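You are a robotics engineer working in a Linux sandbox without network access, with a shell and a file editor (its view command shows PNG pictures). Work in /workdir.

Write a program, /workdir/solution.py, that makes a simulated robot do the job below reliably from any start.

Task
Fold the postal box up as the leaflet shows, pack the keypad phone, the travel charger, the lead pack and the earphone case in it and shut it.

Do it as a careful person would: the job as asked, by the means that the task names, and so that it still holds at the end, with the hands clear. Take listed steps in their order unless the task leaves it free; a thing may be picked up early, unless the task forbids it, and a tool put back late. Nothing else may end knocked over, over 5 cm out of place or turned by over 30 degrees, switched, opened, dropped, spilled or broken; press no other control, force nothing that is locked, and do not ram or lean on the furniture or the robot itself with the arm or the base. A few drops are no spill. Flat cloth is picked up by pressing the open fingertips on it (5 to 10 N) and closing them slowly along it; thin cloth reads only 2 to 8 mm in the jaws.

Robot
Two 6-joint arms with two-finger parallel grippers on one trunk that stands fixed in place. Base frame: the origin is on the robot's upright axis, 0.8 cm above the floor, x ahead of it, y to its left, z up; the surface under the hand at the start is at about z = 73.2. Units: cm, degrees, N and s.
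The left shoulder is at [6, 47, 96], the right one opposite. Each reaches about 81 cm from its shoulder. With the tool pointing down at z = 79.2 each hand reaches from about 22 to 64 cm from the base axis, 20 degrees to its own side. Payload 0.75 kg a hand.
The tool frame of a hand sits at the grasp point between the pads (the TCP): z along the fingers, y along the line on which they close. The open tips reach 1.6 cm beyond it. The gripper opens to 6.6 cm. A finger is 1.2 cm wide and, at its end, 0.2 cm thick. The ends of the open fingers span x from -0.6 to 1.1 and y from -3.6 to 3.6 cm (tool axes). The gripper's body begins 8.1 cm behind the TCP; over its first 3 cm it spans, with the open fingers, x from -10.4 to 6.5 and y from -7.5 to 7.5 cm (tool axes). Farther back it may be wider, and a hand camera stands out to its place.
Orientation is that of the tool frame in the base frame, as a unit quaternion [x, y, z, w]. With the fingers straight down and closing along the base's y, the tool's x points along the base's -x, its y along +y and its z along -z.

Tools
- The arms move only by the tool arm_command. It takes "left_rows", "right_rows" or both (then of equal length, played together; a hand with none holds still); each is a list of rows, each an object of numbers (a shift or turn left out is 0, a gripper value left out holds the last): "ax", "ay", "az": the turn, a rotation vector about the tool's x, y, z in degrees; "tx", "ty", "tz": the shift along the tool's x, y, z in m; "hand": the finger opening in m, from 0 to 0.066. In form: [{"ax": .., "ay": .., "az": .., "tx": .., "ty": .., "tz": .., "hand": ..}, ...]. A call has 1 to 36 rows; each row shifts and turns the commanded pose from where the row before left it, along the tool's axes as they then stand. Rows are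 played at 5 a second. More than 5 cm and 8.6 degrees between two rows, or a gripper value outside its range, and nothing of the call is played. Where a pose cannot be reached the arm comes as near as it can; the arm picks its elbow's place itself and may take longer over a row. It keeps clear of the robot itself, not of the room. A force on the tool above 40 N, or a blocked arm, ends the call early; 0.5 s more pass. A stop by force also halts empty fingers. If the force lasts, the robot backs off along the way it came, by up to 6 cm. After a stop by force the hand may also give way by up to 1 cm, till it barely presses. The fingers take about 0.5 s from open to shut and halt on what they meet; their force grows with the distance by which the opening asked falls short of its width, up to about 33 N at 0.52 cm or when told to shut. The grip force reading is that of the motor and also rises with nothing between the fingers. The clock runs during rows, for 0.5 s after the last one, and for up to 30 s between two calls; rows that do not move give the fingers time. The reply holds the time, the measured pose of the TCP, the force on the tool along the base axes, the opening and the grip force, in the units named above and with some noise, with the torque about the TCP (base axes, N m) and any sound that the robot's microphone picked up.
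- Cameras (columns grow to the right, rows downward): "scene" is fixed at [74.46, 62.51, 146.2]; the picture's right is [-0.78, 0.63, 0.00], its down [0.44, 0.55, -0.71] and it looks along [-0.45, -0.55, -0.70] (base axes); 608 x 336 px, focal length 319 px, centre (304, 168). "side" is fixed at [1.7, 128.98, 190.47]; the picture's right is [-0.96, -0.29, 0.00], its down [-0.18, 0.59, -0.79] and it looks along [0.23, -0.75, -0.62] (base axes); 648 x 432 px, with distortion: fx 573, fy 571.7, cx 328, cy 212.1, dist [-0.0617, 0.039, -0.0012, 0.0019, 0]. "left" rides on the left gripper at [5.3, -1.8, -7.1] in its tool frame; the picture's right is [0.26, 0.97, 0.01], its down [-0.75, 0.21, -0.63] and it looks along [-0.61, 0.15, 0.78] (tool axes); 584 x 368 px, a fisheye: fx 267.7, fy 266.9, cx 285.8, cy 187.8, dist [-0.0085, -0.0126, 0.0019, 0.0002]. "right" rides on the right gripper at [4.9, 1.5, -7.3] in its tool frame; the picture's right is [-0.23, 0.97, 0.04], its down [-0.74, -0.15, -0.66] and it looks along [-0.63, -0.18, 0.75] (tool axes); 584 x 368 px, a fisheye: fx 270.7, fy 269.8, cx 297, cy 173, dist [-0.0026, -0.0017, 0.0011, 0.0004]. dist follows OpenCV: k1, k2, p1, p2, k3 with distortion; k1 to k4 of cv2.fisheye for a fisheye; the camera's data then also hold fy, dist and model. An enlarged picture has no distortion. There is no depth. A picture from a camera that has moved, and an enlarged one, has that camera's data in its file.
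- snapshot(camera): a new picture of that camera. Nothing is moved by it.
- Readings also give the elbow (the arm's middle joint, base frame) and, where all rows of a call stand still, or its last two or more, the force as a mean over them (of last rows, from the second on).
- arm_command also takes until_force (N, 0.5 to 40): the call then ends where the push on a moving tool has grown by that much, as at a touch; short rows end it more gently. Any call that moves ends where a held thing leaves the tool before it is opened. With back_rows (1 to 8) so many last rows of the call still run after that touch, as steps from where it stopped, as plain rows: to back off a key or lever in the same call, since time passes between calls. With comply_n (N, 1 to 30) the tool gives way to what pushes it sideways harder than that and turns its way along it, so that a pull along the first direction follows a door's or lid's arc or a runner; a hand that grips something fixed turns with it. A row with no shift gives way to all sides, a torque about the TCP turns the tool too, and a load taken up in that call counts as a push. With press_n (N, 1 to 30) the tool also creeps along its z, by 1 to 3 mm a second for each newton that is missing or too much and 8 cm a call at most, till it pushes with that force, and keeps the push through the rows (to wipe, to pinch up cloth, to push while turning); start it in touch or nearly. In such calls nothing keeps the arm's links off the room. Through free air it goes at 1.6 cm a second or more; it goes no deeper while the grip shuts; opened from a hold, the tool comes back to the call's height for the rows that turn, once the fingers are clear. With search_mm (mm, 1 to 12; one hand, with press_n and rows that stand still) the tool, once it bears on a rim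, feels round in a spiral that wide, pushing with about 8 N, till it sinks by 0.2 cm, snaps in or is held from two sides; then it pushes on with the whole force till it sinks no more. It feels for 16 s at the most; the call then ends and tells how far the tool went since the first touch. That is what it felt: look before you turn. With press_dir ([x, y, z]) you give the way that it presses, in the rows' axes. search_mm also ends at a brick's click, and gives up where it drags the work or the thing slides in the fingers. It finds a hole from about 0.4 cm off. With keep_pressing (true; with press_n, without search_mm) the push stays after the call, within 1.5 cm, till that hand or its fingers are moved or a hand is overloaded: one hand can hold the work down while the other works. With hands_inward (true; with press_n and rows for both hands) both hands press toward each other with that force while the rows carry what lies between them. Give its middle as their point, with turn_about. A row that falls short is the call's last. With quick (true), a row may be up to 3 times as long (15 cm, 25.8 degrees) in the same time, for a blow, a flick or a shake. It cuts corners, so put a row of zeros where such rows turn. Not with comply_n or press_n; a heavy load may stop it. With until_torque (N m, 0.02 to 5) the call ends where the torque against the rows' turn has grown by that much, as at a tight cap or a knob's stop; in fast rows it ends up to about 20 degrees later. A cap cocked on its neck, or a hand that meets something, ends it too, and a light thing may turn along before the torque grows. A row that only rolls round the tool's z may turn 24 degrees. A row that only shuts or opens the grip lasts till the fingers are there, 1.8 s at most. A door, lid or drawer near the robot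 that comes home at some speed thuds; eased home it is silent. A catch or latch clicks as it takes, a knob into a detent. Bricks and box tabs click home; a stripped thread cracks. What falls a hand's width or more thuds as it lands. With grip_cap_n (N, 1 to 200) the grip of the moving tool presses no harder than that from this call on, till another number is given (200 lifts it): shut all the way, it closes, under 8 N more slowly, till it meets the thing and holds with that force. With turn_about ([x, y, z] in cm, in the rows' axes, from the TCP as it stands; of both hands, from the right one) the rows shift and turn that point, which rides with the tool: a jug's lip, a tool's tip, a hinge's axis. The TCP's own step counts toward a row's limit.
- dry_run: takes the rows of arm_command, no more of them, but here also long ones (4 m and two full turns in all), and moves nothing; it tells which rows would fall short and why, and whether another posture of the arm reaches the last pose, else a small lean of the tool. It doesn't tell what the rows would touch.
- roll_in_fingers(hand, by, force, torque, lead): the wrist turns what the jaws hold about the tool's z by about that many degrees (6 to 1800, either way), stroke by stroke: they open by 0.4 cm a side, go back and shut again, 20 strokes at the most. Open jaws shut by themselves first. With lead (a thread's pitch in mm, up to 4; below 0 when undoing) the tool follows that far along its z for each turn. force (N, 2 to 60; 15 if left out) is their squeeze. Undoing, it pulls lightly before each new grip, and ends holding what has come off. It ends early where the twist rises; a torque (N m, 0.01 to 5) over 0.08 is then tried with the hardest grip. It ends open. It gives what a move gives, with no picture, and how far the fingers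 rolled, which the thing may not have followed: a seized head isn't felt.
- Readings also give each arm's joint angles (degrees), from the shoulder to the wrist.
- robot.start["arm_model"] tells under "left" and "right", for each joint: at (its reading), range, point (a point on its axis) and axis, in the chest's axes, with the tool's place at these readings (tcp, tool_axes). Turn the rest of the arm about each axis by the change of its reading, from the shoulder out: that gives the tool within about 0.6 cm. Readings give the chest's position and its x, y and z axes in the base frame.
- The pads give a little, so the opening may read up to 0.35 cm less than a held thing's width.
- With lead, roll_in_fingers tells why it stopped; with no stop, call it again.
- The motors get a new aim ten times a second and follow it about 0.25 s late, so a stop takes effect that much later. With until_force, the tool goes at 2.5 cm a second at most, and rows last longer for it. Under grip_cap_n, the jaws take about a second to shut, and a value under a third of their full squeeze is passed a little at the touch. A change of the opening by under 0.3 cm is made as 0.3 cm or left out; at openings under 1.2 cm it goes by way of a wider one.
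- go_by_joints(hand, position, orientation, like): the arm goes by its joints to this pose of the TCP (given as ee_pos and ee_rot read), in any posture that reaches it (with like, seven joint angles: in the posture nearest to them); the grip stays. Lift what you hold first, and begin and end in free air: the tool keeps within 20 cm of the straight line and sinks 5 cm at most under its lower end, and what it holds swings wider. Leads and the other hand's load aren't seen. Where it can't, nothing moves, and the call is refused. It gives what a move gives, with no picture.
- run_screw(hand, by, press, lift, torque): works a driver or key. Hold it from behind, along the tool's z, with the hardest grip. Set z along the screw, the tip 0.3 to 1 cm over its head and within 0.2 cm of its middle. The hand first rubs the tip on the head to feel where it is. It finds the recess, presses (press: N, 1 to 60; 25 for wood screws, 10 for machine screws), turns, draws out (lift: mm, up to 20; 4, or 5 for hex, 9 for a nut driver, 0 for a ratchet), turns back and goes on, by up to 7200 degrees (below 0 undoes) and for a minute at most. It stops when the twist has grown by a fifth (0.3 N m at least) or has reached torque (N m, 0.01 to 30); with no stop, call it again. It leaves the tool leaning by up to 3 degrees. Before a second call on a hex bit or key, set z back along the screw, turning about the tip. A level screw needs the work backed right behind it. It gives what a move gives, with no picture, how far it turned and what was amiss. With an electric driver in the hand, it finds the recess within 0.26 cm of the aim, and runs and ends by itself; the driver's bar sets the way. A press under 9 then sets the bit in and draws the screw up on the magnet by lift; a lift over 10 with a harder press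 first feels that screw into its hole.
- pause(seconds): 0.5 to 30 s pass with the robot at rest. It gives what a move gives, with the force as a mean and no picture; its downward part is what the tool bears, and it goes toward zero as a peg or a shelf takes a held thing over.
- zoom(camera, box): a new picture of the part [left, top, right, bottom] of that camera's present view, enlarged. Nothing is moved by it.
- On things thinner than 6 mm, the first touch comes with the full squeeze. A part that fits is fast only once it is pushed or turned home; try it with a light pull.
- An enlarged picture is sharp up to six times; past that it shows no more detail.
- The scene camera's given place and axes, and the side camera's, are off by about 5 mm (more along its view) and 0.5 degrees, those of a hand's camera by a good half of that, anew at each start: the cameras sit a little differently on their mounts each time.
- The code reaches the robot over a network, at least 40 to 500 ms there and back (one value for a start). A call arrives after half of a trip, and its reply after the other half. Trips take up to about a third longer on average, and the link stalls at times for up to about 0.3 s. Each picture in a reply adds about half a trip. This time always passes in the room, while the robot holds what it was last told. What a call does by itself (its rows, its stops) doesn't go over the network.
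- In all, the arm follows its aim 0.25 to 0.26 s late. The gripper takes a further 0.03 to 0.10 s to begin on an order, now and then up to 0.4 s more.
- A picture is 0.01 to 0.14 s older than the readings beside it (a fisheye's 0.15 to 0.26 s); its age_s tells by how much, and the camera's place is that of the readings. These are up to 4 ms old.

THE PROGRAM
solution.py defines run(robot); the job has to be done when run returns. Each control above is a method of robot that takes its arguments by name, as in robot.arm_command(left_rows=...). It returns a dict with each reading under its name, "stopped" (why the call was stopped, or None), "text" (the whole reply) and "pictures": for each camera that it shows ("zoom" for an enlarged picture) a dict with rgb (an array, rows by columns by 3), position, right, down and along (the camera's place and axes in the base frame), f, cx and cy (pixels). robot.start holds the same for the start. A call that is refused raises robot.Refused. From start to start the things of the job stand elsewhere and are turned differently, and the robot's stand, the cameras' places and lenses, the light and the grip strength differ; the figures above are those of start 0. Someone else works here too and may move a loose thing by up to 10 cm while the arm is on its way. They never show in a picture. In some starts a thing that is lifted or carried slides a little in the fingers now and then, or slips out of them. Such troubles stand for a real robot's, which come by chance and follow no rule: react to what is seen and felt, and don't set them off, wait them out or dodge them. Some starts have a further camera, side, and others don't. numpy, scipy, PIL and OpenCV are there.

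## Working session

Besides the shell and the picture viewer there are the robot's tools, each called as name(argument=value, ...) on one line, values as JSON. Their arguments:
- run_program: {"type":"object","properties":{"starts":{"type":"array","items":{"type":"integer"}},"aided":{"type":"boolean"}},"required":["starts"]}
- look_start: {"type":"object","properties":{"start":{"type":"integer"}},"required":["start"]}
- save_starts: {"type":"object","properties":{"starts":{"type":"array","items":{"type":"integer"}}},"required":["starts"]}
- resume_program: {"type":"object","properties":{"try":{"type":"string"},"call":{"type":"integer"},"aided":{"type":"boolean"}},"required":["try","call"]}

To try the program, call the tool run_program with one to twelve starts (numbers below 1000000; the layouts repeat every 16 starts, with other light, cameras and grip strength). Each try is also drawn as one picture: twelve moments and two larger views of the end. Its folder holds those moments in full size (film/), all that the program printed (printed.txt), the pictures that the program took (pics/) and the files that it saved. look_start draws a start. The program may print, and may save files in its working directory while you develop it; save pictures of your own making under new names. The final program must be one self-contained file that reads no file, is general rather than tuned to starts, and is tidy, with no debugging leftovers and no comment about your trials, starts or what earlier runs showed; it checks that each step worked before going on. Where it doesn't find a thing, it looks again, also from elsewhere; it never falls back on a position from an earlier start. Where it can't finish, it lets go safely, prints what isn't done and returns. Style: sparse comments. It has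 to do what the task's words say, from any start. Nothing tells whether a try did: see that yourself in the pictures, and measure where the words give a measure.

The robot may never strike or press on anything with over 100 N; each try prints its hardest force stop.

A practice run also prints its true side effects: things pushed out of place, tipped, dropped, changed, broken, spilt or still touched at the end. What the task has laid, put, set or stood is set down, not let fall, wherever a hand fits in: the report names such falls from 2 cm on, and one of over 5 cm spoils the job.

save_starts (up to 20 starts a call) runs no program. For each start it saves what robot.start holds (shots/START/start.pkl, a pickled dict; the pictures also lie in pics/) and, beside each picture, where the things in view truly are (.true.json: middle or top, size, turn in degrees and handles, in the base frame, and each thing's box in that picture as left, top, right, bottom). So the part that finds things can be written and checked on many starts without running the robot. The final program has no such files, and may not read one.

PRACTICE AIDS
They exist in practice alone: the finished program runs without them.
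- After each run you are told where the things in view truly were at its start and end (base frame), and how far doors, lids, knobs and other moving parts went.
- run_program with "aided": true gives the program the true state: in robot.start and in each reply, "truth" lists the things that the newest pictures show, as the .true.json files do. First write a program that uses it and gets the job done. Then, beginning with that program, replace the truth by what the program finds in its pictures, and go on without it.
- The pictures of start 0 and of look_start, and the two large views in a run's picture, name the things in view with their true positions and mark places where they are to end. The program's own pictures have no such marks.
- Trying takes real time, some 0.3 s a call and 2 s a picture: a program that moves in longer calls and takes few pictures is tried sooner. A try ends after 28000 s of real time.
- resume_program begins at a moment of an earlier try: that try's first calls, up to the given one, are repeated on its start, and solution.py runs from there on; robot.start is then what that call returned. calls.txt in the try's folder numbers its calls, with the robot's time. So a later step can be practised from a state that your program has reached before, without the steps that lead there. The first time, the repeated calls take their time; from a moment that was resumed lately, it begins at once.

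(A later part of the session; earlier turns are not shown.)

```bash
cd /workdir && cat src/g_moves.py src/h_plan.py
```

```text
# One moment of a move, in the box's frame: the working hand, the creases as bent then, the push that it takes.
Stage = namedtuple('Stage', 'pose opening bent push point way lift held', defaults=(None, np.zeros(3), None, np.zeros(3), np.eye(4), ()))
Loose = namedtuple('Loose', 'names low high')
CREASE_STIFFNESS = 0.009
SPIN = (0, 180)
LOCKED = {'front': 89.5, 'rim': 84, 'inner': 95, 'front ear+': 90, 'front ear-': 90, 'side+': 89, 'side-': 89}


def hand(frame, pitch, spin=0):
    """The tool with its fingertips about a frame's origin, closing along its y and tilted about that line."""
    return frame @ shift(z=0.5 * abs(sin(pitch))) @ turn(Y, pitch) @ pose(DOWN) @ turn(Z, spin) @ shift(-0.28, 0, -TIP_Z)


def set_after(bend):
    return 0.6 * max(bend - 15, 0)


def spring(box, name, angle):
    return CREASE_STIFFNESS * WIDTH[name] * max(angle - max(box.angles[name], set_after(angle)), 0)


class Press:
    """Shut fingers that hold a flat panel on the table."""

    def __init__(self, xs, ys, force=30):
        self.ranges = dict(hold_x=xs, hold_y=ys, hold_turn=(-270, 0, 270), hold_lean=(-35, 0, 35), hold_pitch=(-40, 0, 40))
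        self.force = force

    @staticmethod
    def pose(p):
        return hand(shift(p.hold_x, p.hold_y, HALF) @ turn(Z, p.hold_turn) @ turn(X, p.hold_lean), p.hold_pitch)


class Move:
    """A way of working: what the other hand holds, what it takes up, and the creases that it leaves in doubt."""

    hold = item = None
    loose = ()

    @property
    def choices(self):
        return {**self.ranges, **(self.hold.ranges if self.hold else {})}


class Sweep(Move):
    """A fingertip takes a flat panel up by its cut edge, gets under it and carries it round its crease."""

    def __init__(self, box, name, hold, to, top=38, thrust=None):
        self.box, self.name, self.hold, self.to, self.top = box, name, hold, to, top
        self.thrust, self.at_first = thrust or 2.2 * WIDTH[name] / LENGTH[name], dict(box.angles)
        self.last, self.first_lean, self.upright, self.narrow = name, -4, 110, 3.0
        ears = [ear for ear in PANELS if PANELS[ear][0] == name and box.angles[ear] < 20]
        self.dragging = 5 * len(ears) * name.startswith('side')
        self.loose = [Loose([name], 0, 112)] + [Loose(ears, -49, 0)] * bool(ears)
        self.ranges = dict(along=(-3.2, 0, 3.2), pitch=(-35, 0, 35), lean=(-36, -30, -21), last_lean=(-25, -8, -2), spin=SPIN)

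    def bent(self, angle):
        return {self.name: angle}

    def edge(self, bent=None):
        """The cut edge in the crease's frame, and the slope of the panel that it belongs to."""
        T = inv(self.box.crease(self.name)) @ self.box.crease(self.last, bent)
        T = T @ turn(X, {**self.box.angles, **(bent or {})}[self.last])
        return apply(T, (0, LENGTH[self.last], -HALF)), (np.degrees(np.arctan2(T[2, 1], T[1, 1])) + 45) % 360 - 45

    def stage(self, p, bent, lean, thrust=0, lift=0, depth=0, opening=WIDE, inner=False):
        """The edge lies on a finger, depth from its tip; on a panel steeper than the finger, the tip pushes."""
        crease, (edge, angle) = self.box.crease(self.name), self.edge(bent)
        slope, panel = np.maximum(angle, (114 if inner else 84) + lean), crease[:3, :3] @ rot(X, angle)
        tip = edge + vec(p.along, -depth * cos(slope), -depth * sin(slope))
        tip[..., 2] = np.maximum(tip[..., 2], -HALF - 0.17 * sin(lean))
        frame = crease @ pose(p=tip) @ turn(X, lean) @ shift(y=opening / 2 if inner else -opening / 2)
        return Stage(hand(frame, p.pitch, p.spin), opening, bent, panel @ (0, -thrust, lift), apply(crease, tip), panel[:, 2])

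    def flat(self):
        """Whether the edge is too low to get under; one that lies low at first has to be seen to rise."""
        return self.edge()[0][2] < np.clip(self.edge(self.at_first)[0][2] + 0.15, 0.4, 0.9)

    def beside(self, p):
        stage = self.stage(p, {}, self.first_lean) if self.flat() else self.swung(p, self.edge()[1])
        return Stage(pose(p=0.7 * self.box.crease(self.name)[:3, 1] + 0.4 * Z) @ stage.pose, stage.opening)

    def lifted(self, p, angle, thrust):
        return self.stage(p, self.bent(angle), p.lean + 0.7 * max(angle - 30, 0), thrust, min(angle / 12, 1) * 0.55 * self.thrust, 0.1)

    def swung(self, p, angle):
        edge, rest = self.edge()
        depth = np.interp(angle, (rest + 25, rest + 55), (min(edge[2] + HALF, 1.2), 1.2)) + np.interp(angle, (70, 110), (0, 0.5))
        bent, lean = self.bent(angle), p.lean + (p.last_lean - p.lean) * min(angle / self.upright, 1)
        lift = spring(self.box, self.last, bent[self.last]) / (LENGTH[self.last] - np.interp(angle, (60, 80), (0, depth)))
        lift += np.interp(angle, (125, 160), (0, self.dragging))
        return self.stage(p, bent, lean, np.interp(angle, (15, 45), (0.25 * self.thrust, 0)), lift, depth,
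                          np.interp(angle, (90, 130), (WIDE, self.narrow)))

    def stroke(self, p):
        rest = self.edge()[1]
        return [self.swung(p, angle) for angle in np.r_[rest, np.linspace(rest, self.to, int((self.to - rest) / 5) + 2)]]

    def stages(self, p):
        return [self.beside(p)] + [self.stage(p, {}, p.lean, self.thrust)] * int(self.flat()) + [
            self.swung(p, angle) for angle in np.linspace(self.edge()[1], self.to, 4)[1:]]


class Roll(Sweep):
    """The inner finger raises the front wall against the sides and turns the inner wall down; the outer one comes to back it."""

    # The inner fingertip's distance from the wall and its height, the lean, two creases, the push inward and down.
    PATH = [(3.1, 6.0, -35, 70, 0, 5, 1), (3.1, 5.0, -24, 88, 3, 4.5, 3), (3.1, 3.8, -8, 92, 25, 2.5, 6),
            (2.8, 1.9, 8, 92, 55, 0.5, 5), (2.65, 0.15, 16, 92, 58, 0, 4), (0.84, 0.6, 14, 72, 108, -1.5, 0),
            (0.84, 1.6, 12, 72, 108, 0, 0), (0.84, 1.1, 26, 84, 96, 0, 0)]

    def __init__(self, box, hold):
        # A wall that is already curled is raised by the outer finger.
        self.curled = box.angles['rim'] + box.angles['inner'] > 76
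        super().__init__(box, 'front', hold, 89 if self.curled else 163, 48, 3.5)
        self.last, self.upright, self.narrow = 'front' if self.curled else 'inner', 85, WIDE
        self.loose = [Loose(['front'], 0, 98), Loose(['rim', 'inner'], 0, 98)]
        self.ranges.update(lean=(-40, -34, -28), last_lean=(-42, -37, -34))

    def bent(self, angle):
        if self.curled:
            return {'front': angle}
        front, rim, inner = (self.box.angles[name] for name in ('front', 'rim', 'inner'))
        flex = np.clip((angle - front - rim - inner) / 5, 0, 6)
        front = min(angle - rim - inner - 2 * flex, 93)
        return {'front': front, 'rim': angle - front - inner - flex, 'inner': inner + flex}

    def swung(self, p, angle):
        if self.curled:
            return super().swung(p, angle)
        depth = np.interp(angle, (55, 95), (min(self.edge()[0][2], 1.5), 2.7))
        return self.stage(p, self.bent(angle), p.last_lean, np.interp(angle, (15, 60), (1.5, 0)), np.interp(angle, (100, 120), (1, 4)),
                          depth, np.interp(angle, (50, 85), (0, 4)), True)

    def rolled(self, p, t):
        inside, height, lean, rim, inner, inward, down = (np.interp(t, range(len(self.PATH)), row) for row in zip(*self.PATH))
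        crease, tip = self.box.crease('front'), vec(p.along, -inside, height)
        span = inside + np.interp(t, (2, 2.8), (0.75, 0.2))
        opening = max(span / cos(lean), span * cos(lean) + (5 - height) * sin(lean - 6))
        return Stage(hand(crease @ pose(p=tip) @ turn(X, lean) @ shift(y=opening / 2), p.pitch, p.spin), opening,
                     {'front': 90, 'rim': rim, 'inner': inner}, crease[:3, :3] @ (0, -inward, -down), apply(crease, tip), -Z)

    def stroke(self, p):
        closing = [self.stage(p, self.bent(self.to), p.last_lean, 0, 4, 1.2, opening) for opening in (5.9, 5.2, 4.5)]
        return super().stroke(p) + closing * int(self.curled)

    def stages(self, p):
        return super().stages(p) + [self.rolled(p, 4)]


class Lid(Sweep):
    """The lid raises the back wall, and then comes over the tray."""

    def __init__(self, box, hold, to):
        super().__init__(box, 'back', hold, to, 48, 3.5)
        self.last, self.first_lean = 'lid', -38
        self.loose = [Loose(['back'], 0, 98), Loose(['lid'], -7, 98)]
        self.ranges.update(lean=(-50, -44, -38), last_lean=(-48, -40, -20))

    def bent(self, angle):
        lid = max(angle - 90, self.box.angles['lid'])
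        return {'back': angle - lid, 'lid': lid}

    def swung(self, p, angle):
        lean = p.lean + (p.last_lean - p.lean) * np.interp(angle, (90, 180), (0, 1))
        depth = min(np.interp(angle, (60, 135, 160), (2.2, 4, 7)), 1.2 * self.edge(self.bent(angle))[0][2])
        return self.stage(p, self.bent(angle), lean, 0, 0.8, depth)


class Guide:
    """The hand in front of the box, by the place of its upper fingertip."""

    ranges = dict(hold_pitch=(-45, 0, 45), hold_spin=SPIN)
    force = 3

    @staticmethod
    def pose(p, y=-9.3, z=3.6, lean=38, opening=0):
        return hand(shift(0, y, z) @ turn(X, lean) @ shift(y=-opening / 2), p.hold_pitch, p.hold_spin)


class Shut(Lid):
    """One hand brings the lid over and holds the back wall upright; the other pinches the flap in and leads it down."""

    def __init__(self, box):
        super().__init__(box, Guide, 90 + max(box.angles['lid'], 62))
        self.ranges = dict(along=(-0.3, 0, 0.3), pitch=(-35, 0, 35), lean=(-68, -62, -57), spin=SPIN)

    def swung(self, p, angle):
        if angle > 120 and self.bent(angle)['back'] > 80:
            return self.behind(p, 5, 2.5, angle)
        # A lid that has been shut before is pushed near its crease, or its wings would come down on the ears.
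        share = np.interp(self.box.angles['lid'], (20, 45), (1, 0.4))
        reach = np.interp(angle, (75, 120), (12.3, 5.3))
        opening = np.clip(self.edge(self.bent(angle))[0][2] - 5, 0, share * WIDE)
        return self.stage(p, self.bent(angle), p.lean, 0, 8 / reach, LENGTH['lid'] - share * reach, opening, True)

    def behind(self, p, forward, down=0, angle=None):
        tip, angle = vec(p.along, WALL_Y + HALF, 3.5), angle or self.to
        frame = pose(p=tip) @ turn(X, p.lean - (39 + p.lean) * (angle - 120) / 32) @ shift(y=-WIDE / 2)
        return Stage(hand(frame, p.pitch, p.spin), WIDE, self.bent(angle), vec(0, -forward, -down), tip, -Z)

    def pinch(self, p, lid, flap, reach=3.0, down=1.5):
        """The upper fingertip is on the lid, the lower one on the flap."""
        top = self.box.crease('flap', {'back': 90, 'lid': lid})
        face = top @ turn(X, flap)
        upper, lower = apply(top, (0, -3.2, -HALF)), apply(face, (0, reach, -HALF))
        span, push = upper - lower, down * top[:3, 2] + spring(self.box, 'flap', flap) / 2.4 * face[:3, 2]
        return Stage(Guide.pose(p, *upper[1:], np.degrees(np.arctan2(span[2], span[1])), norm(span)), norm(span),
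                     {'back': 90, 'lid': lid, 'flap': flap}, push, (upper + lower) / 2)

    def stages(self, p):
        return super().stages(p) + [self.behind(p, 5)._replace(held=held) for held in ((-6.5, 13.5, 5), (-9, 11, 35))]


class Tuck(Move):
    """A fingertip leads an ear round the end of its wall, low down: pushed higher up, the wall tips and the ear digs in."""

    ranges = dict(pitch=(14, 25, 42), last_lean=(10, 22, 28), spin=SPIN)

    def __init__(self, box, name, hold, to):
        self.box, self.name, self.hold, self.to = box, name, hold, to
        wall = PANELS[name][0]
        self.loose = [Loose([name], -49, 119), Loose([wall], box.angles[wall], box.angles[wall])]

    def stage(self, p, angle):
        _, _, way, outline = PANELS[self.name]
        out, end = np.sign(outline[0, 0]), way[1]
        along, onward = vec(-out * sin(angle), end * cos(angle), 0), -vec(out * cos(angle), end * sin(angle), 0)
        tip = vec(out * SIDE_X, end * EAR_Y, 1.6) + 4.4 * along - (0.2 + 0.45 * abs(sin(angle))) * onward
        opening, lean = np.interp(angle, (60, 130), (5.5, 2.0)), np.interp(angle, (90, 150), (0, 1)) * p.last_lean
        frame = pose(p=tip) @ turn(Z, 90) @ turn(X, -out * lean) @ shift(y=out * opening / 2)
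        return Stage(hand(frame, end * p.pitch, p.spin), opening, {self.name: max(angle + 10, self.box.angles[self.name])},
                     onward * spring(self.box, self.name, angle) / 4.4, tip, onward)

    def stroke(self, p, count=16):
        return [self.stage(p, angle) for angle in np.linspace(self.box.angles[self.name] - 30, self.to, count)]

    def stages(self, p):
        return self.stroke(p, 3) + [self.stage(p, 120)]


class Carry(Move):
    """The box slides to a new place, held by a standing panel; its way may bow toward the robot."""

    opening = 2.5

    def __init__(self, box, handle, target, bow):
        self.box, self.handle, self.lift, self.bow = box, handle, inv(box.place) @ target, -bow * box.place[0, :3]
        span = WIDTH[handle] / 2 - 3.5
        self.ranges = dict(along=(-span, 0, span), pitch=(-45, 0, 45), spin=SPIN)

    def grip(self, p):
        frame = self.box.crease(self.handle) @ turn(X, self.box.angles[self.handle] - 90)
        return hand(frame @ shift(p.along, 0, LENGTH[self.handle] - 2.6), p.pitch, p.spin)

    def stages(self, p, count=4):
        lifts = [pose(p=self.bow * sin(180 * t)) @ blend(np.eye(4), self.lift, t) for t in np.linspace(0, 1, count)]
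        return [Stage(lift @ self.grip(p), self.opening, lift=lift) for lift in lifts]


class Drag(Carry):
    """The flat blank slides along under the fingertips of both hands."""

    opening, hold = 0, Press((-9, 0, 9), (-8, -3, 6), 7)

    def __init__(self, box, target, bow):
        super().__init__(box, 'lid', target, bow)
        self.ranges = dict(x=(-9, 0, 9), y=(16, 22, 28), spin=(-270, 0, 270), lean=(-35, 0, 35), pitch=(-40, 0, 40))

    def grip(self, p):
        return hand(shift(p.x, p.y, HALF) @ turn(Z, p.spin) @ turn(X, p.lean), p.pitch)


class Put(Move):
    """A thing is taken across its width and set down at a place in the box's frame."""

    ranges = dict(along=(-0.7, 0, 0.7), pitch=(-40, 0, 40), skew=(-1, 0, 1), lean=(-1, 0, 1), spin=SPIN, flip=SPIN)

    def __init__(self, item, slot=None):
        self.item, self.slot = item, slot

    @staticmethod
    def grip(p):
        return hand(shift(p.along, 0, 0.4 + 2.5 * abs(sin(p.lean))) @ turn(Z, p.skew) @ turn(X, p.lean), p.pitch, p.spin)

    def stages(self, p):
        return [Stage(self.slot @ turn(Z, p.flip) @ self.grip(p), self.item.size[1])]


class Fetch(Put):
    """A thing that only goes elsewhere on the table may be taken aslant, which reaches farther."""

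    ranges = dict(Put.ranges, pitch=(-58, 0, 58), skew=(-28, 0, 28), lean=(-10, 0, 10))

    def stages(self, p):
        return []


class Planner(Rig):
    """Chooses the hands' stances for a move, and the place where the box has to lie for it."""

    def grasp_cost(self, arm, item, T, place):
        return np.maximum(*(self.hand_cost(arm, shift(z=up) @ T, WIDE, self.box.solids(), place, room, item)[0] for up, room in ((0, 0), (2, 1))))

    def cramped(self, place, bent=None):
        return short_of(distance(self.fixtures + self.walls + [PLATFORM], apply(place, self.box.outline(bent))), 1.0).max(-1)

    def move_cost(self, move, worker, p, place):
        holder, last, excused = self.other(worker), None, isinstance(move, Carry) * self.cramped(self.box.place)
        cost = self.grasp_cost(worker, move.item, move.item.place @ move.grip(p), place) if move.item else 0
        for stage in move.stages(p):
            panels, push = self.box.solids(stage.bent, stage.lift), place[..., :3, :3] @ stage.push
            more, q = self.hand_cost(worker, place @ stage.pose, stage.opening, panels, place, but=move.item)
            more += 0.15 * short_of(4.5, worker.give(q, wrench(push))[1])
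            balls = worker.balls(q, stage.opening)
            more += short_of(distance(panels, apply(inv(place), balls[0][..., -14:, :])), 5.5).max(-1)
            more += short_of(excused, self.cramped(place @ stage.lift, stage.bent))
            if stage.point is not None:
                tip = carried(place, stage.point)
                more += short_of(-outside_by(self.top, tip), 1.5) * (tip[..., 2] < self.table + 0.3)
            if move.hold:
                T = stage.lift @ move.hold.pose(p, *stage.held)
                held, held_q = self.hand_cost(holder, place @ T, 0, panels, place)
                if last is None:
                    held += sum(self.hand_cost(holder, place @ T @ shift(z=-back), 0, panels, place, 0.9)[0] for back in (2, 7))
                    held += short_of(-outside_by(self.top, (place @ T)[..., :3, 3]), 2.0)
                sunk = holder.kin.forward(held_q + holder.give(held_q, wrench(-0.8 * move.hold.force * Z))[0])
                more += held + short_of(distance([PLATFORM], apply(sunk, np.vstack(HOUSINGS))), 2.5).max(-1)
                more += 0.01 * short_of(15, abs(np.cross((stage.pose - T)[..., :3, 3], stage.push)[..., 2]))
                more += 0.05 * short_of(5.5, holder.give(held_q, wrench(-0.7 * move.hold.force * Z - 0.4 * push * (1, 1, 0)))[1])
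                more += 0.5 * self.crowding(balls, holder.balls(held_q, 0))
                q = np.concatenate([q, held_q], -1)
            cost, last = np.maximum(cost, more) + 0.1 * more + (0 if last is None else 0.1 * short_of(100, np.abs(q - last).max(-1))), q
        return cost

    def place_cost(self, place, items):
        """The box should lie on the table, though its lid may stick out, and rather not where a thing is."""
        tray, lid = (-outside_by(self.top, apply(place, block((-SIDE_X, SIDE_X), ys, [0]))).max(-1) for ys in ((-WALL_Y, WALL_Y), [FLAP_Y]))
        cost = short_of(tray, 2.0) + 0.5 * self.cramped(place) + (self.box.angles['back'] < 15) * (0.03 * short_of(lid, 2.0) + short_of(lid, -9.0))
        for item in items:
            cost = cost + 0.04 * short_of(distance([item.solid], apply(place, self.box.points())).min(-1), 3).clip(0, 3)
        return cost

    def by_either(self, cost_of, ranges, rounds=22, hint=None):
        options = [SimpleNamespace(**vars(self.search(lambda p: cost_of(arm, p), ranges, rounds, hint=hint)), arm=arm) for arm in self.arms]
        return min(options, key=lambda best: best.score)

    def stance(self, move, hint=None):
        """After a failure, other values are liked than before."""
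        ranges = {name: (r[0], self.random.triangular(*r), r[2]) if self.baffled and r[2:] else r for name, r in move.choices.items()}
        return self.by_either(lambda arm, p: self.move_cost(move, arm, p, self.box.place), ranges, hint=hint)

    def place_for(self, move):
        here = self.box.place

        def place(p):
            return shift(p.dx, p.dy) @ here @ shift(y=8) @ turn(Z, p.yaw) @ shift(y=-8)

        def seek(dy=(-35, 0, 35), yaw=(-75, 0, 75), hint=None):
            return self.by_either(lambda arm, p: self.move_cost(move, arm, p, place(p)) + self.place_cost(place(p), lying),
                                  dict(dx=(-20, 0, 20), dy=dy, yaw=yaw, **move.choices), 30, hint)

        items, self.items = self.items, {}
        lying = [item for name, item in items.items() if name not in self.packed]
        best = seek()
        if best.fault > 0.7:
            parts = [seek((y - 17, y, y + 17), (yaw - 25, yaw, yaw + 25)) for y in (-17, 17) for yaw in (-50, 0, 50)]
            best = seek(hint=min(parts + [best], key=lambda p: p.fault + 0.005 * abs(p.yaw)))
        self.items = items
        return place(best), best
```

```bash
cd /workdir && cat src/h_x_survey.py src/h_y_handle.py
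```

```text
SHEET_WIDTH, SHEET_LEAN, SHEET_HEIGHT = 42.6, 17.3, 26.5
LEAFLET = prism(np.array([(-1, -1), (1.15, -1), (1.15, 1), (1, 1)]) * (SHEET_LEAN, SHEET_HEIGHT),
                -SHEET_WIDTH / 2, SHEET_WIDTH / 2) @ turn(X, -90)


class Surveyor(Watcher):
    """Gets to know the table, and uses the flat blank as a target for measuring the arms' and cameras' errors."""

    def balance(self, sights, pts, tint, ranks):
        """Takes the colour cast out of each camera by the darker or the brighter of these points."""
        for camera in {sight.camera for sight in sights}:
            seen = np.vstack([sample(sight.rgb, sight.pixels(pts))[sight.sees(pts, [PLATFORM])]
                              for sight in sights if sight.camera is camera])
            if len(seen) > 40:
                low, high = np.percentile(seen.sum(1), ranks)
                gains = tint / (np.median(seen[(seen.sum(1) >= low) & (seen.sum(1) <= high)], 0) + 1)
                camera.gains = gains / gains.mean()
        for sight in sights:
            sight.develop()

    def calibrate(self, sights, reaches):
        self.fit(sights, {'place': np.array([5, 5, 2, 10]), **{sight.camera: sight.camera.SPREAD for sight in sights}}, reaches)
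        self.table = self.box.place[2, 3] - HALF
        return self.agreement(sights)

    def find_blank(self, sights):
        def attempt(place):
            self.box.place = place
            for sight in sights:
                sight.camera.errors = 0 * sight.camera.SPREAD
            self.balance(sights, apply(place, FACES.point), CARD_TINT, (40, 85))
            return self.calibrate(sights, (4, 4, 3, 2, 1.5, 1, 0.6, 0.4))

        earlier, self.box = [self.box.place] if self.box else [], Box(shift(42, 0, self.table))
        self.balance(sights, block(np.arange(28, 62, 2), np.arange(-48, 49, 2), [self.table]), np.array([0.97, 1, 1.03]), (10, 40))
        return attempt(max(earlier + self.guesses(sights, 25, [(yaw - 50, yaw, yaw + 50) for yaw in range(0, 360, 90)]), key=attempt))

    def find_leaflet(self, sights):
        """The leaflet is a white sheet that leans back on the dark mat."""
        across = np.linspace(-0.48, 0.48, 15) * SHEET_WIDTH
        face = np.array([(t * SHEET_LEAN, y, t * SHEET_HEIGHT) for t in (0.03, 0.1, 0.3, 0.6) for y in across])
        around = np.vstack([block((-1, -3), across, [0]), block((0, 2, 4), np.r_[across[[0, -1]] * 1.1, across[[0, -1]] * 1.2], [0])])
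        masks = [sight.softened(2 * sight.pale + sight.card - 1, 0.7, (60, 0, self.table)) for sight in sights]

        def place(p):
            return shift(p.x, p.y, self.table) @ turn(Z, p.yaw)

        def cost(p):
            return sum(sign * sample(mask, sight.pixels(apply(place(p), pts))).sum(1)
                       for sight, mask in zip(sights, masks) for sign, pts in ((-1, face), (1.5, around)))

        foot = place(min((self.search(cost, dict(x=(45, 62, 85), y=(-30, 0, 30), yaw=(-40, 0, 40))) for _ in range(3)), key=lambda p: p.score))
        self.fixtures = [LEAFLET @ inv(foot)]

    def plan_view(self, sights, masks):
        """For each square centimetre of the table's plane, the share of the pictures in which a mask holds."""
        grid = block(np.arange(110), np.arange(-80, 80), [self.table])
        seen = np.array([sight.sees(grid, self.fixtures + [PLATFORM]) for sight in sights])
        marked = np.array([sample(mask, sight.pixels(grid)) for sight, mask in zip(sights, masks)])
        return grid, np.float32((marked * seen).sum(0) / (seen.sum(0) + 0.1))

    def find_top(self, sights):
        """The table has a wooden rim round its mat, and the room's wall at its right end."""
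        grid, wood = self.plan_view(sights, [sight.card for sight in sights])
        wood = cv2.GaussianBlur((wood * (distance(self.box.solids(None, self.box.place), grid) > 1)).reshape(110, -1).T, (0, 0), 1.5)
        along = np.linspace(-0.48, 0.48, 40)
        ring = np.vstack([block((-0.5, 0.5), along, [0]), block(along[::2], (-0.5, 0.5), [0])])

        def line(p, ring, margin):
            return apply(shift(p.x, p.y) @ turn(Z, p.yaw), ring * vec(p.depth + margin, p.width + margin, 0)[..., None, :])[..., :2]

        def cost(p):
            return (sample(wood, line(p, ring, -11) - grid[0, :2]) - sample(wood, line(p, ring, -2) - grid[0, :2])).sum(1)

        ranges = dict(x=(40, 58, 75), y=(-20, 0, 20), yaw=(-25, 0, 25), depth=(62, 70, 78), width=(108, 120, 132))
        best = min((self.search(cost, ranges, 50) for _ in range(4)), key=lambda p: p.score)
        self.top = line(best, vec(*rectangle(-0.5, 0.5, -0.5, 0.5).T, 0), 0)
        self.walls = [prism(line(best, vec(*rectangle(-2, 2, -2, -0.5).T, 0), 0), 0, 300)]

    def find_item(self, name, sights, on_edge=False):
        """Notes the thing where most of these pictures agree that it lies."""
        others = self.things(self.items.get(name))
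        found = [(weight, item) for sight in sights for weight, item in sight.spot(name, on_edge, self.table, self.top, self.scenery())
                 if name != 'travel charger' or distance(others, item.place[:3, 3]) > 0]

        def support(entry):
            return entry[0] + sum(weight for weight, item in found if gap(item.place, entry[1].place)[0] < 1.5)

        if found:
            self.items[name] = max(found, key=support)[1]
        return bool(found)

    def find_clutter(self, sights):
        """Other things on the mat look bright from some sides only; within reach, where a false one would hinder, from all."""
        grid, share = self.plan_view(sights, [sight.card + sight.pale for sight in sights])
        known = self.fixtures + self.things() + self.box.solids(None, self.box.place)
        share = cv2.medianBlur(share.reshape(110, -1), 5).ravel() * (distance(known, grid) > 4) * (outside_by(self.top, grid) < -4)
        for hull in clumps(grid[share > 0.18, :2], 1):
            place, length, width = enclosing(hull, self.table)
            solid = prism(rectangle(-length, length, -width, width) / 2, -12, 12) @ inv(place)
            if width > 6 and share[distance([solid], grid) < 0].max() > np.interp(place[0, 3], (50, 62), (0.9, 0.45)):
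                self.fixtures.append(solid)

    def viewpoints(self, arm, target, near, far, slant=52, count=1000):
        """Free poses, as joint angles, from which the hand's camera has the target just beyond the fingers."""
        draw = self.random.uniform
        R = rot(Z, draw(-180, 180, count)) @ rot(X, slant * draw(0, 1, count) ** 0.7) @ rot(Z, draw(-180, 180, count)) @ DOWN
        T = pose(R, target + draw(-3, 3, (count, 3)) * (1, 1, 0)) @ shift(z=-draw(near, far, count)) @ turn(X, draw(-24, -8, count)) @ inv(arm.camera)
        cost, q = self.hand_cost(arm, T, WIDE, self.box.solids(None, self.box.place), room=4)
        other, balls = self.other(arm), arm.balls(q, WIDE)
        cost += self.crowding(balls, other.balls(other.aim, other.opening)) + short_of(-T[:, 2, 2], 0.45)
        cost += short_of(distance(self.fixtures + [PLATFORM], balls[0][:, :-7]) - balls[1][:-7], 3).max(1)
        return q[cost == 0]

    def look_from(self, arm, q):
        with suppress(Failed):
            self.travel(arm, arm.true_pose(q), WIDE, rest=2)
        return self.snap(arm)

    def tour(self, arm, count=12):
        """Pictures of the blank with the joints in as many different positions as may be."""
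        options = self.viewpoints(arm, apply(self.box.place, 7.5 * Y) + 8 * arm.sign * Y, 24, 36)
        chosen, sights = [arm.aim], []
        for _ in range(count):
            chosen.append(options[norm((options[:, None] - chosen) / options.std(0)).min(1).argmax()])
        while len(chosen) > 1:
            chosen = sorted(chosen[1:], key=lambda q: gap(arm.goal, arm.true_pose(q))[1] + np.abs(q - arm.aim).max())
            sights.append(self.look_from(arm, chosen[0]))
        self.park(arm)
        return sights

    def peek(self, pts, near, far, slant=52):
        """A picture by a free hand, from where the fewest of these points are hidden."""
        def hidden(option):
            arm, q = option
            sights[arm].T = arm.camera_pose(q)
            return 0.001 * np.abs(q - arm.aim).max() - sights[arm].sees(pts, hiding).mean()

        sights, hiding = {arm: Sight(arm.picture, arm, self.arms, WIDE) for arm in self.arms if not arm.engaged}, self.scenery()
        options = [(arm, q) for arm in sights for q in self.viewpoints(arm, pts.mean(0), near, far, slant)[:15]]
        return [self.look_from(*min(options, key=hidden))] if options else []

    def overview(self):
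        return [self.snap(camera) for camera in self.stands + self.arms]

    def close_ups(self):
        pts = apply(self.box.place, self.box.outline())
        return [self.enlarge(stand, np.vstack([pts, pts + 5 * Z])) for stand in self.stands]

    def survey(self):
        sights = self.overview()
        for _ in range(3):
            self.find_blank(sights)
            self.find_leaflet(sights)
            self.find_top(sights)
            early = self.close_ups()
            for arm in self.arms:
                self.park(arm)
            first = self.close_ups() + self.overview()
            self.find_blank(first)
            toured = [sight for arm in self.arms for sight in self.tour(arm)]
            sights = self.overview()
            every = early + first + toured + sights
            self.balance(every, apply(self.box.place, FACES.point), CARD_TINT, (40, 85))
            self.calibrate(every, (2.5, 2, 1.5, 1, 0.6, 0.4, 0.25))
            if self.agreement(toured) > 0.65 and min(self.agreement(first), self.agreement(sights)) > 0.45:
                break
        else:
            raise Failed('the blank is not to be found')
        self.find_leaflet(every)
        self.find_top(toured + sights)
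        for name in ITEMS:
            if not self.find_item(name, toured + sights):
                self.locate(name)
        self.find_clutter(toured + sights)

    def look(self, loose=()):
        sights = self.close_ups() + [self.snap(arm) for arm in self.arms]
        wanted = EDGES.panel == list(PANELS).index(loose[0].names[0] if loose else 'front')
        for _ in range(3):
            if self.measure(sights, loose):
                return True
            frames = (self.box.place @ stacked(self.box.panels()))[EDGES.panel[wanted]]
            sights += self.peek(carried(frames, EDGES.point[wanted]), 18, 30) or self.overview()
        if self.agreement(sights) < 0.4:
            raise Failed('the box does not look as it should')
        return False

    def locate(self, name):
        """Looks at a thing from close above, and all over the table where it is not there."""
        def found(sights):
            return self.find_item(name, sights) or attempt > 2 and self.find_item(name, sights, True)

        for attempt in range(10):
            if name in self.items and found(self.peek(spaced_on(self.items[name].corners(1), 24), 20, 29, 20 + 4 * attempt)):
                return self.items[name]
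            if attempt == 1:
                for arm in self.arms:
                    self.park(arm)
            if not found(self.overview()) and attempt:
                found(self.peek(block((35, 55), np.add((-8, 8), (35, -35, 12, -12)[attempt % 4]), [self.table]), 28, 38))
        raise Failed(f'the {name} is not to be found')


FREE = np.zeros(6)


class Handler(Surveyor):
    """Brings a hand to its work, and takes the things from one place to another."""

    def gather(self):
        for arm in self.arms:
            if arm.drift > 0.01 and not any(each.engaged for each in self.arms):
                self.realign(arm)
                if arm.drift > 0.2:
                    self.park(arm)
                    self.realign(arm)

    def hover(self, arm, T, opening):
        self.gather()
        self.travel(arm, self.box.place @ T @ shift(z=-7), opening)

    def descend(self, arm, T, short=1.2):
        arm.engaged = True
        self.move(arm, self.box.place @ T @ shift(z=-short))
        self.settle(arm)
        self.move(arm, self.box.place @ T, step=short / 3)

    def press(self, arm, T, force):
        self.hover(arm, T, 0)
        self.descend(arm, T)
        self.move(arm, arm.goal, wrench(-min(force, 18) * Z, TIP_Z * arm.goal[:3, 2]))
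        if force > 18:
            most = min(26 / norm(arm.force), 4.9 / arm.give(arm.aim, arm.push)[1], force / 18)
            self.move(arm, arm.goal, arm.push * max(most, 0.9))

    def withdraw(self, arm):
        if not arm.engaged:
            return
        if arm.push.any():
            self.move(arm, arm.goal, FREE)
        self.move(arm, arm.goal @ shift(z=[-1.5, -7]), step=1.6)
        arm.engaged, arm.bias = False, FREE

    def release(self):
        """The hand that presses harder leaves last."""
        for arm in sorted(self.arms, key=lambda arm: -arm.push[2]):
            with suppress(Failed, self.robot.Refused):
                self.withdraw(arm)

    def clear_hands(self):
        self.release()
        for arm in self.arms:
            with suppress(Failed, self.robot.Refused):
                self.park(arm)

    def pick(self, p, item):
        arm = p.arm
        T = item.place @ Put.grip(p)
        self.gather()
        self.travel(arm, T @ shift(1 + 0.35 * item.size[0], 0, -11), WIDE, rest=2)
        sight = self.snap(arm)
        seen = self.find_item(item.name, [sight], item.on_edge) or sight.shows(item)
        far, wide = gap(item.place, self.items[item.name].place)
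        if not seen or far > 1.2 or 15 < wide % 90 < 75:
            raise Failed(f'the {item.name} has moved')
        for T in T @ shift(y=[0, 0.5, -0.5]):
            arm.bias = FREE
            self.move(arm, shift(z=item.size[2] + 3) @ T)
            self.descend(arm, inv(self.box.place) @ shift(z=item.size[2] - 1.3) @ T, 1.8)
            self.settle(arm, 0.5, 1)
            if (arm.pose - arm.goal)[2, 3] < 0.55:
                break
        else:
            raise Failed(f'the fingers do not get round the {item.name}')
        self.move(arm, T, step=0.4)
        self.jaws(arm, 0, rest=5, grip_cap_n=9)
        if abs(arm.opening - item.size[1]) > 1.3:
            raise Failed(f'the {item.name} is not in the jaws')
        arm.load = self.items[item.name] = item

    def flight(self, arm, target, grip):
        """The hand's poses on the lowest easy way of its load, bowed round what stands high and turning either way."""
        item, t = arm.load, np.linspace(0, 1, 25)
        straight = np.array([blend(item.place, target, share) for share in t])
        card, panels = apply(self.box.place, self.box.points()), self.box.solids(None, self.box.place)

        def way(bow, extra):
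            places = shift(bow * sin(180 * t)) @ straight @ turn(Z, extra * t)
            off, tops = outside_by(item.outline(), apply(inv(places), card)), card[:, 2] - self.table
            heights = np.maximum(np.where(off < 3.5, tops + 1.3, 3.3), np.where(off < 9, tops - 5, 0)).max(1)
            poses = shift(z=heights) @ places @ grip
            cost, q = self.hand_cost(arm, poses, WIDE, panels, room=1, but=item)
            cost += short_of(-outside_by(self.top, places[:, :3, 3]), 4) + 0.05 * heights
            return cost.max() + 0.003 * np.abs(np.diff(q, axis=0)).sum(), poses

        return min((way(*option) for option in product((0, -5, -10, -16, 5, 10), (0, 360, -360))), key=lambda entry: entry[0])[1]

    def fly(self, arm, target, grip):
        self.move(arm, self.flight(arm, target, grip), step=1.6, angle=7)
        self.settle(arm)
        arm.load.place = target
        if arm.opening < 1:
            raise Failed(f'the {arm.load.name} has slipped out')

    def transfer(self, p, item, target, boxed=False):
        """Takes a thing to a target; one in the box goes with the box if that is moved meanwhile."""
        arm, grip, slot = p.arm, Put.grip(p), inv(self.box.place) @ target
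        self.park(self.other(arm))
        try:
            self.pick(p, item)
            self.move(arm, shift(z=0.8) @ arm.goal, step=0.4)
            self.fly(arm, target, grip)
            if boxed:
                self.look()
                target = self.box.place @ slot
                if gap(item.place, target)[0] > 0.5:
                    self.fly(arm, target, grip)
            self.move(arm, shift(z=[2.5, 0.6]) @ target @ grip, step=1)
            self.settle(arm, 0.2, 1)
            self.move(arm, shift(z=-0.1) @ target @ grip, step=0.25)
            self.jaws(arm, arm.opening + 0.7, rest=2)
        finally:
            if arm.load:
                spot = arm.pose @ inv(grip)
                item.place = shift(*spot[:2, 3], self.table) @ turn(Z, heading(spot))
            self.let_go(arm)

    def let_go(self, arm):
        """Sets down what the hand still holds, and lifts the fingers clear."""
        held, arm.load = arm.load and arm.asked == 0 and arm.opening > 1, None
        if held:
            self.move(arm, shift(z=self.table + 2.2 - arm.goal[2, 3]) @ arm.goal, step=0.5)
        if arm.engaged:
            self.jaws(arm, arm.asked or arm.opening + 1, grip_cap_n=200)
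            self.move(arm, shift(z=[2.5, 8]) @ arm.goal, step=1.2)
        arm.engaged, arm.bias = False, FREE

    def in_reach(self, item):
        return self.by_either(lambda arm, p: self.hand_cost(arm, item.place @ Put.grip(p), WIDE, [], but=item)[0], Put.ranges).fault < 0.7

    def set_aside(self, name, taken):
        """Moves a thing to within easy reach and away from the points that the work will take up."""
        item, card = self.locate(name), np.vstack([apply(self.box.place, self.box.points()), *taken])

        def place(p):
            return shift(p.dx, p.dy) @ item.place @ turn(Z, p.yaw)

        def cost(arm, p):
            middle = place(p)[:, :3, 3]
            free = [norm(middle[:, None, :2] - card[:, :2]).min(1) - 2, distance(self.things(item) + self.fixtures, middle), -outside_by(self.top, middle)]
            total = sum(self.grasp_cost(arm, item, T @ Put.grip(p), self.box.place) for T in (item.place, place(p)))
            return total + 0.2 * short_of(57, norm((middle - arm.kin.shoulder)[:, :2])) + short_of(np.min(free, 0), item.size[0] / 2 + 3)

        p = self.by_either(cost, dict(dx=(-30, 0, 30), dy=(-40, 0, 40), yaw=(-90, 0, 90), **Fetch.ranges), 40, self.stance(Fetch(item)))
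        if self.grasp_cost(p.arm, item, item.place @ Put.grip(p), self.box.place) < 2 and p.fault < 5:
            self.transfer(p, item, place(p))
```

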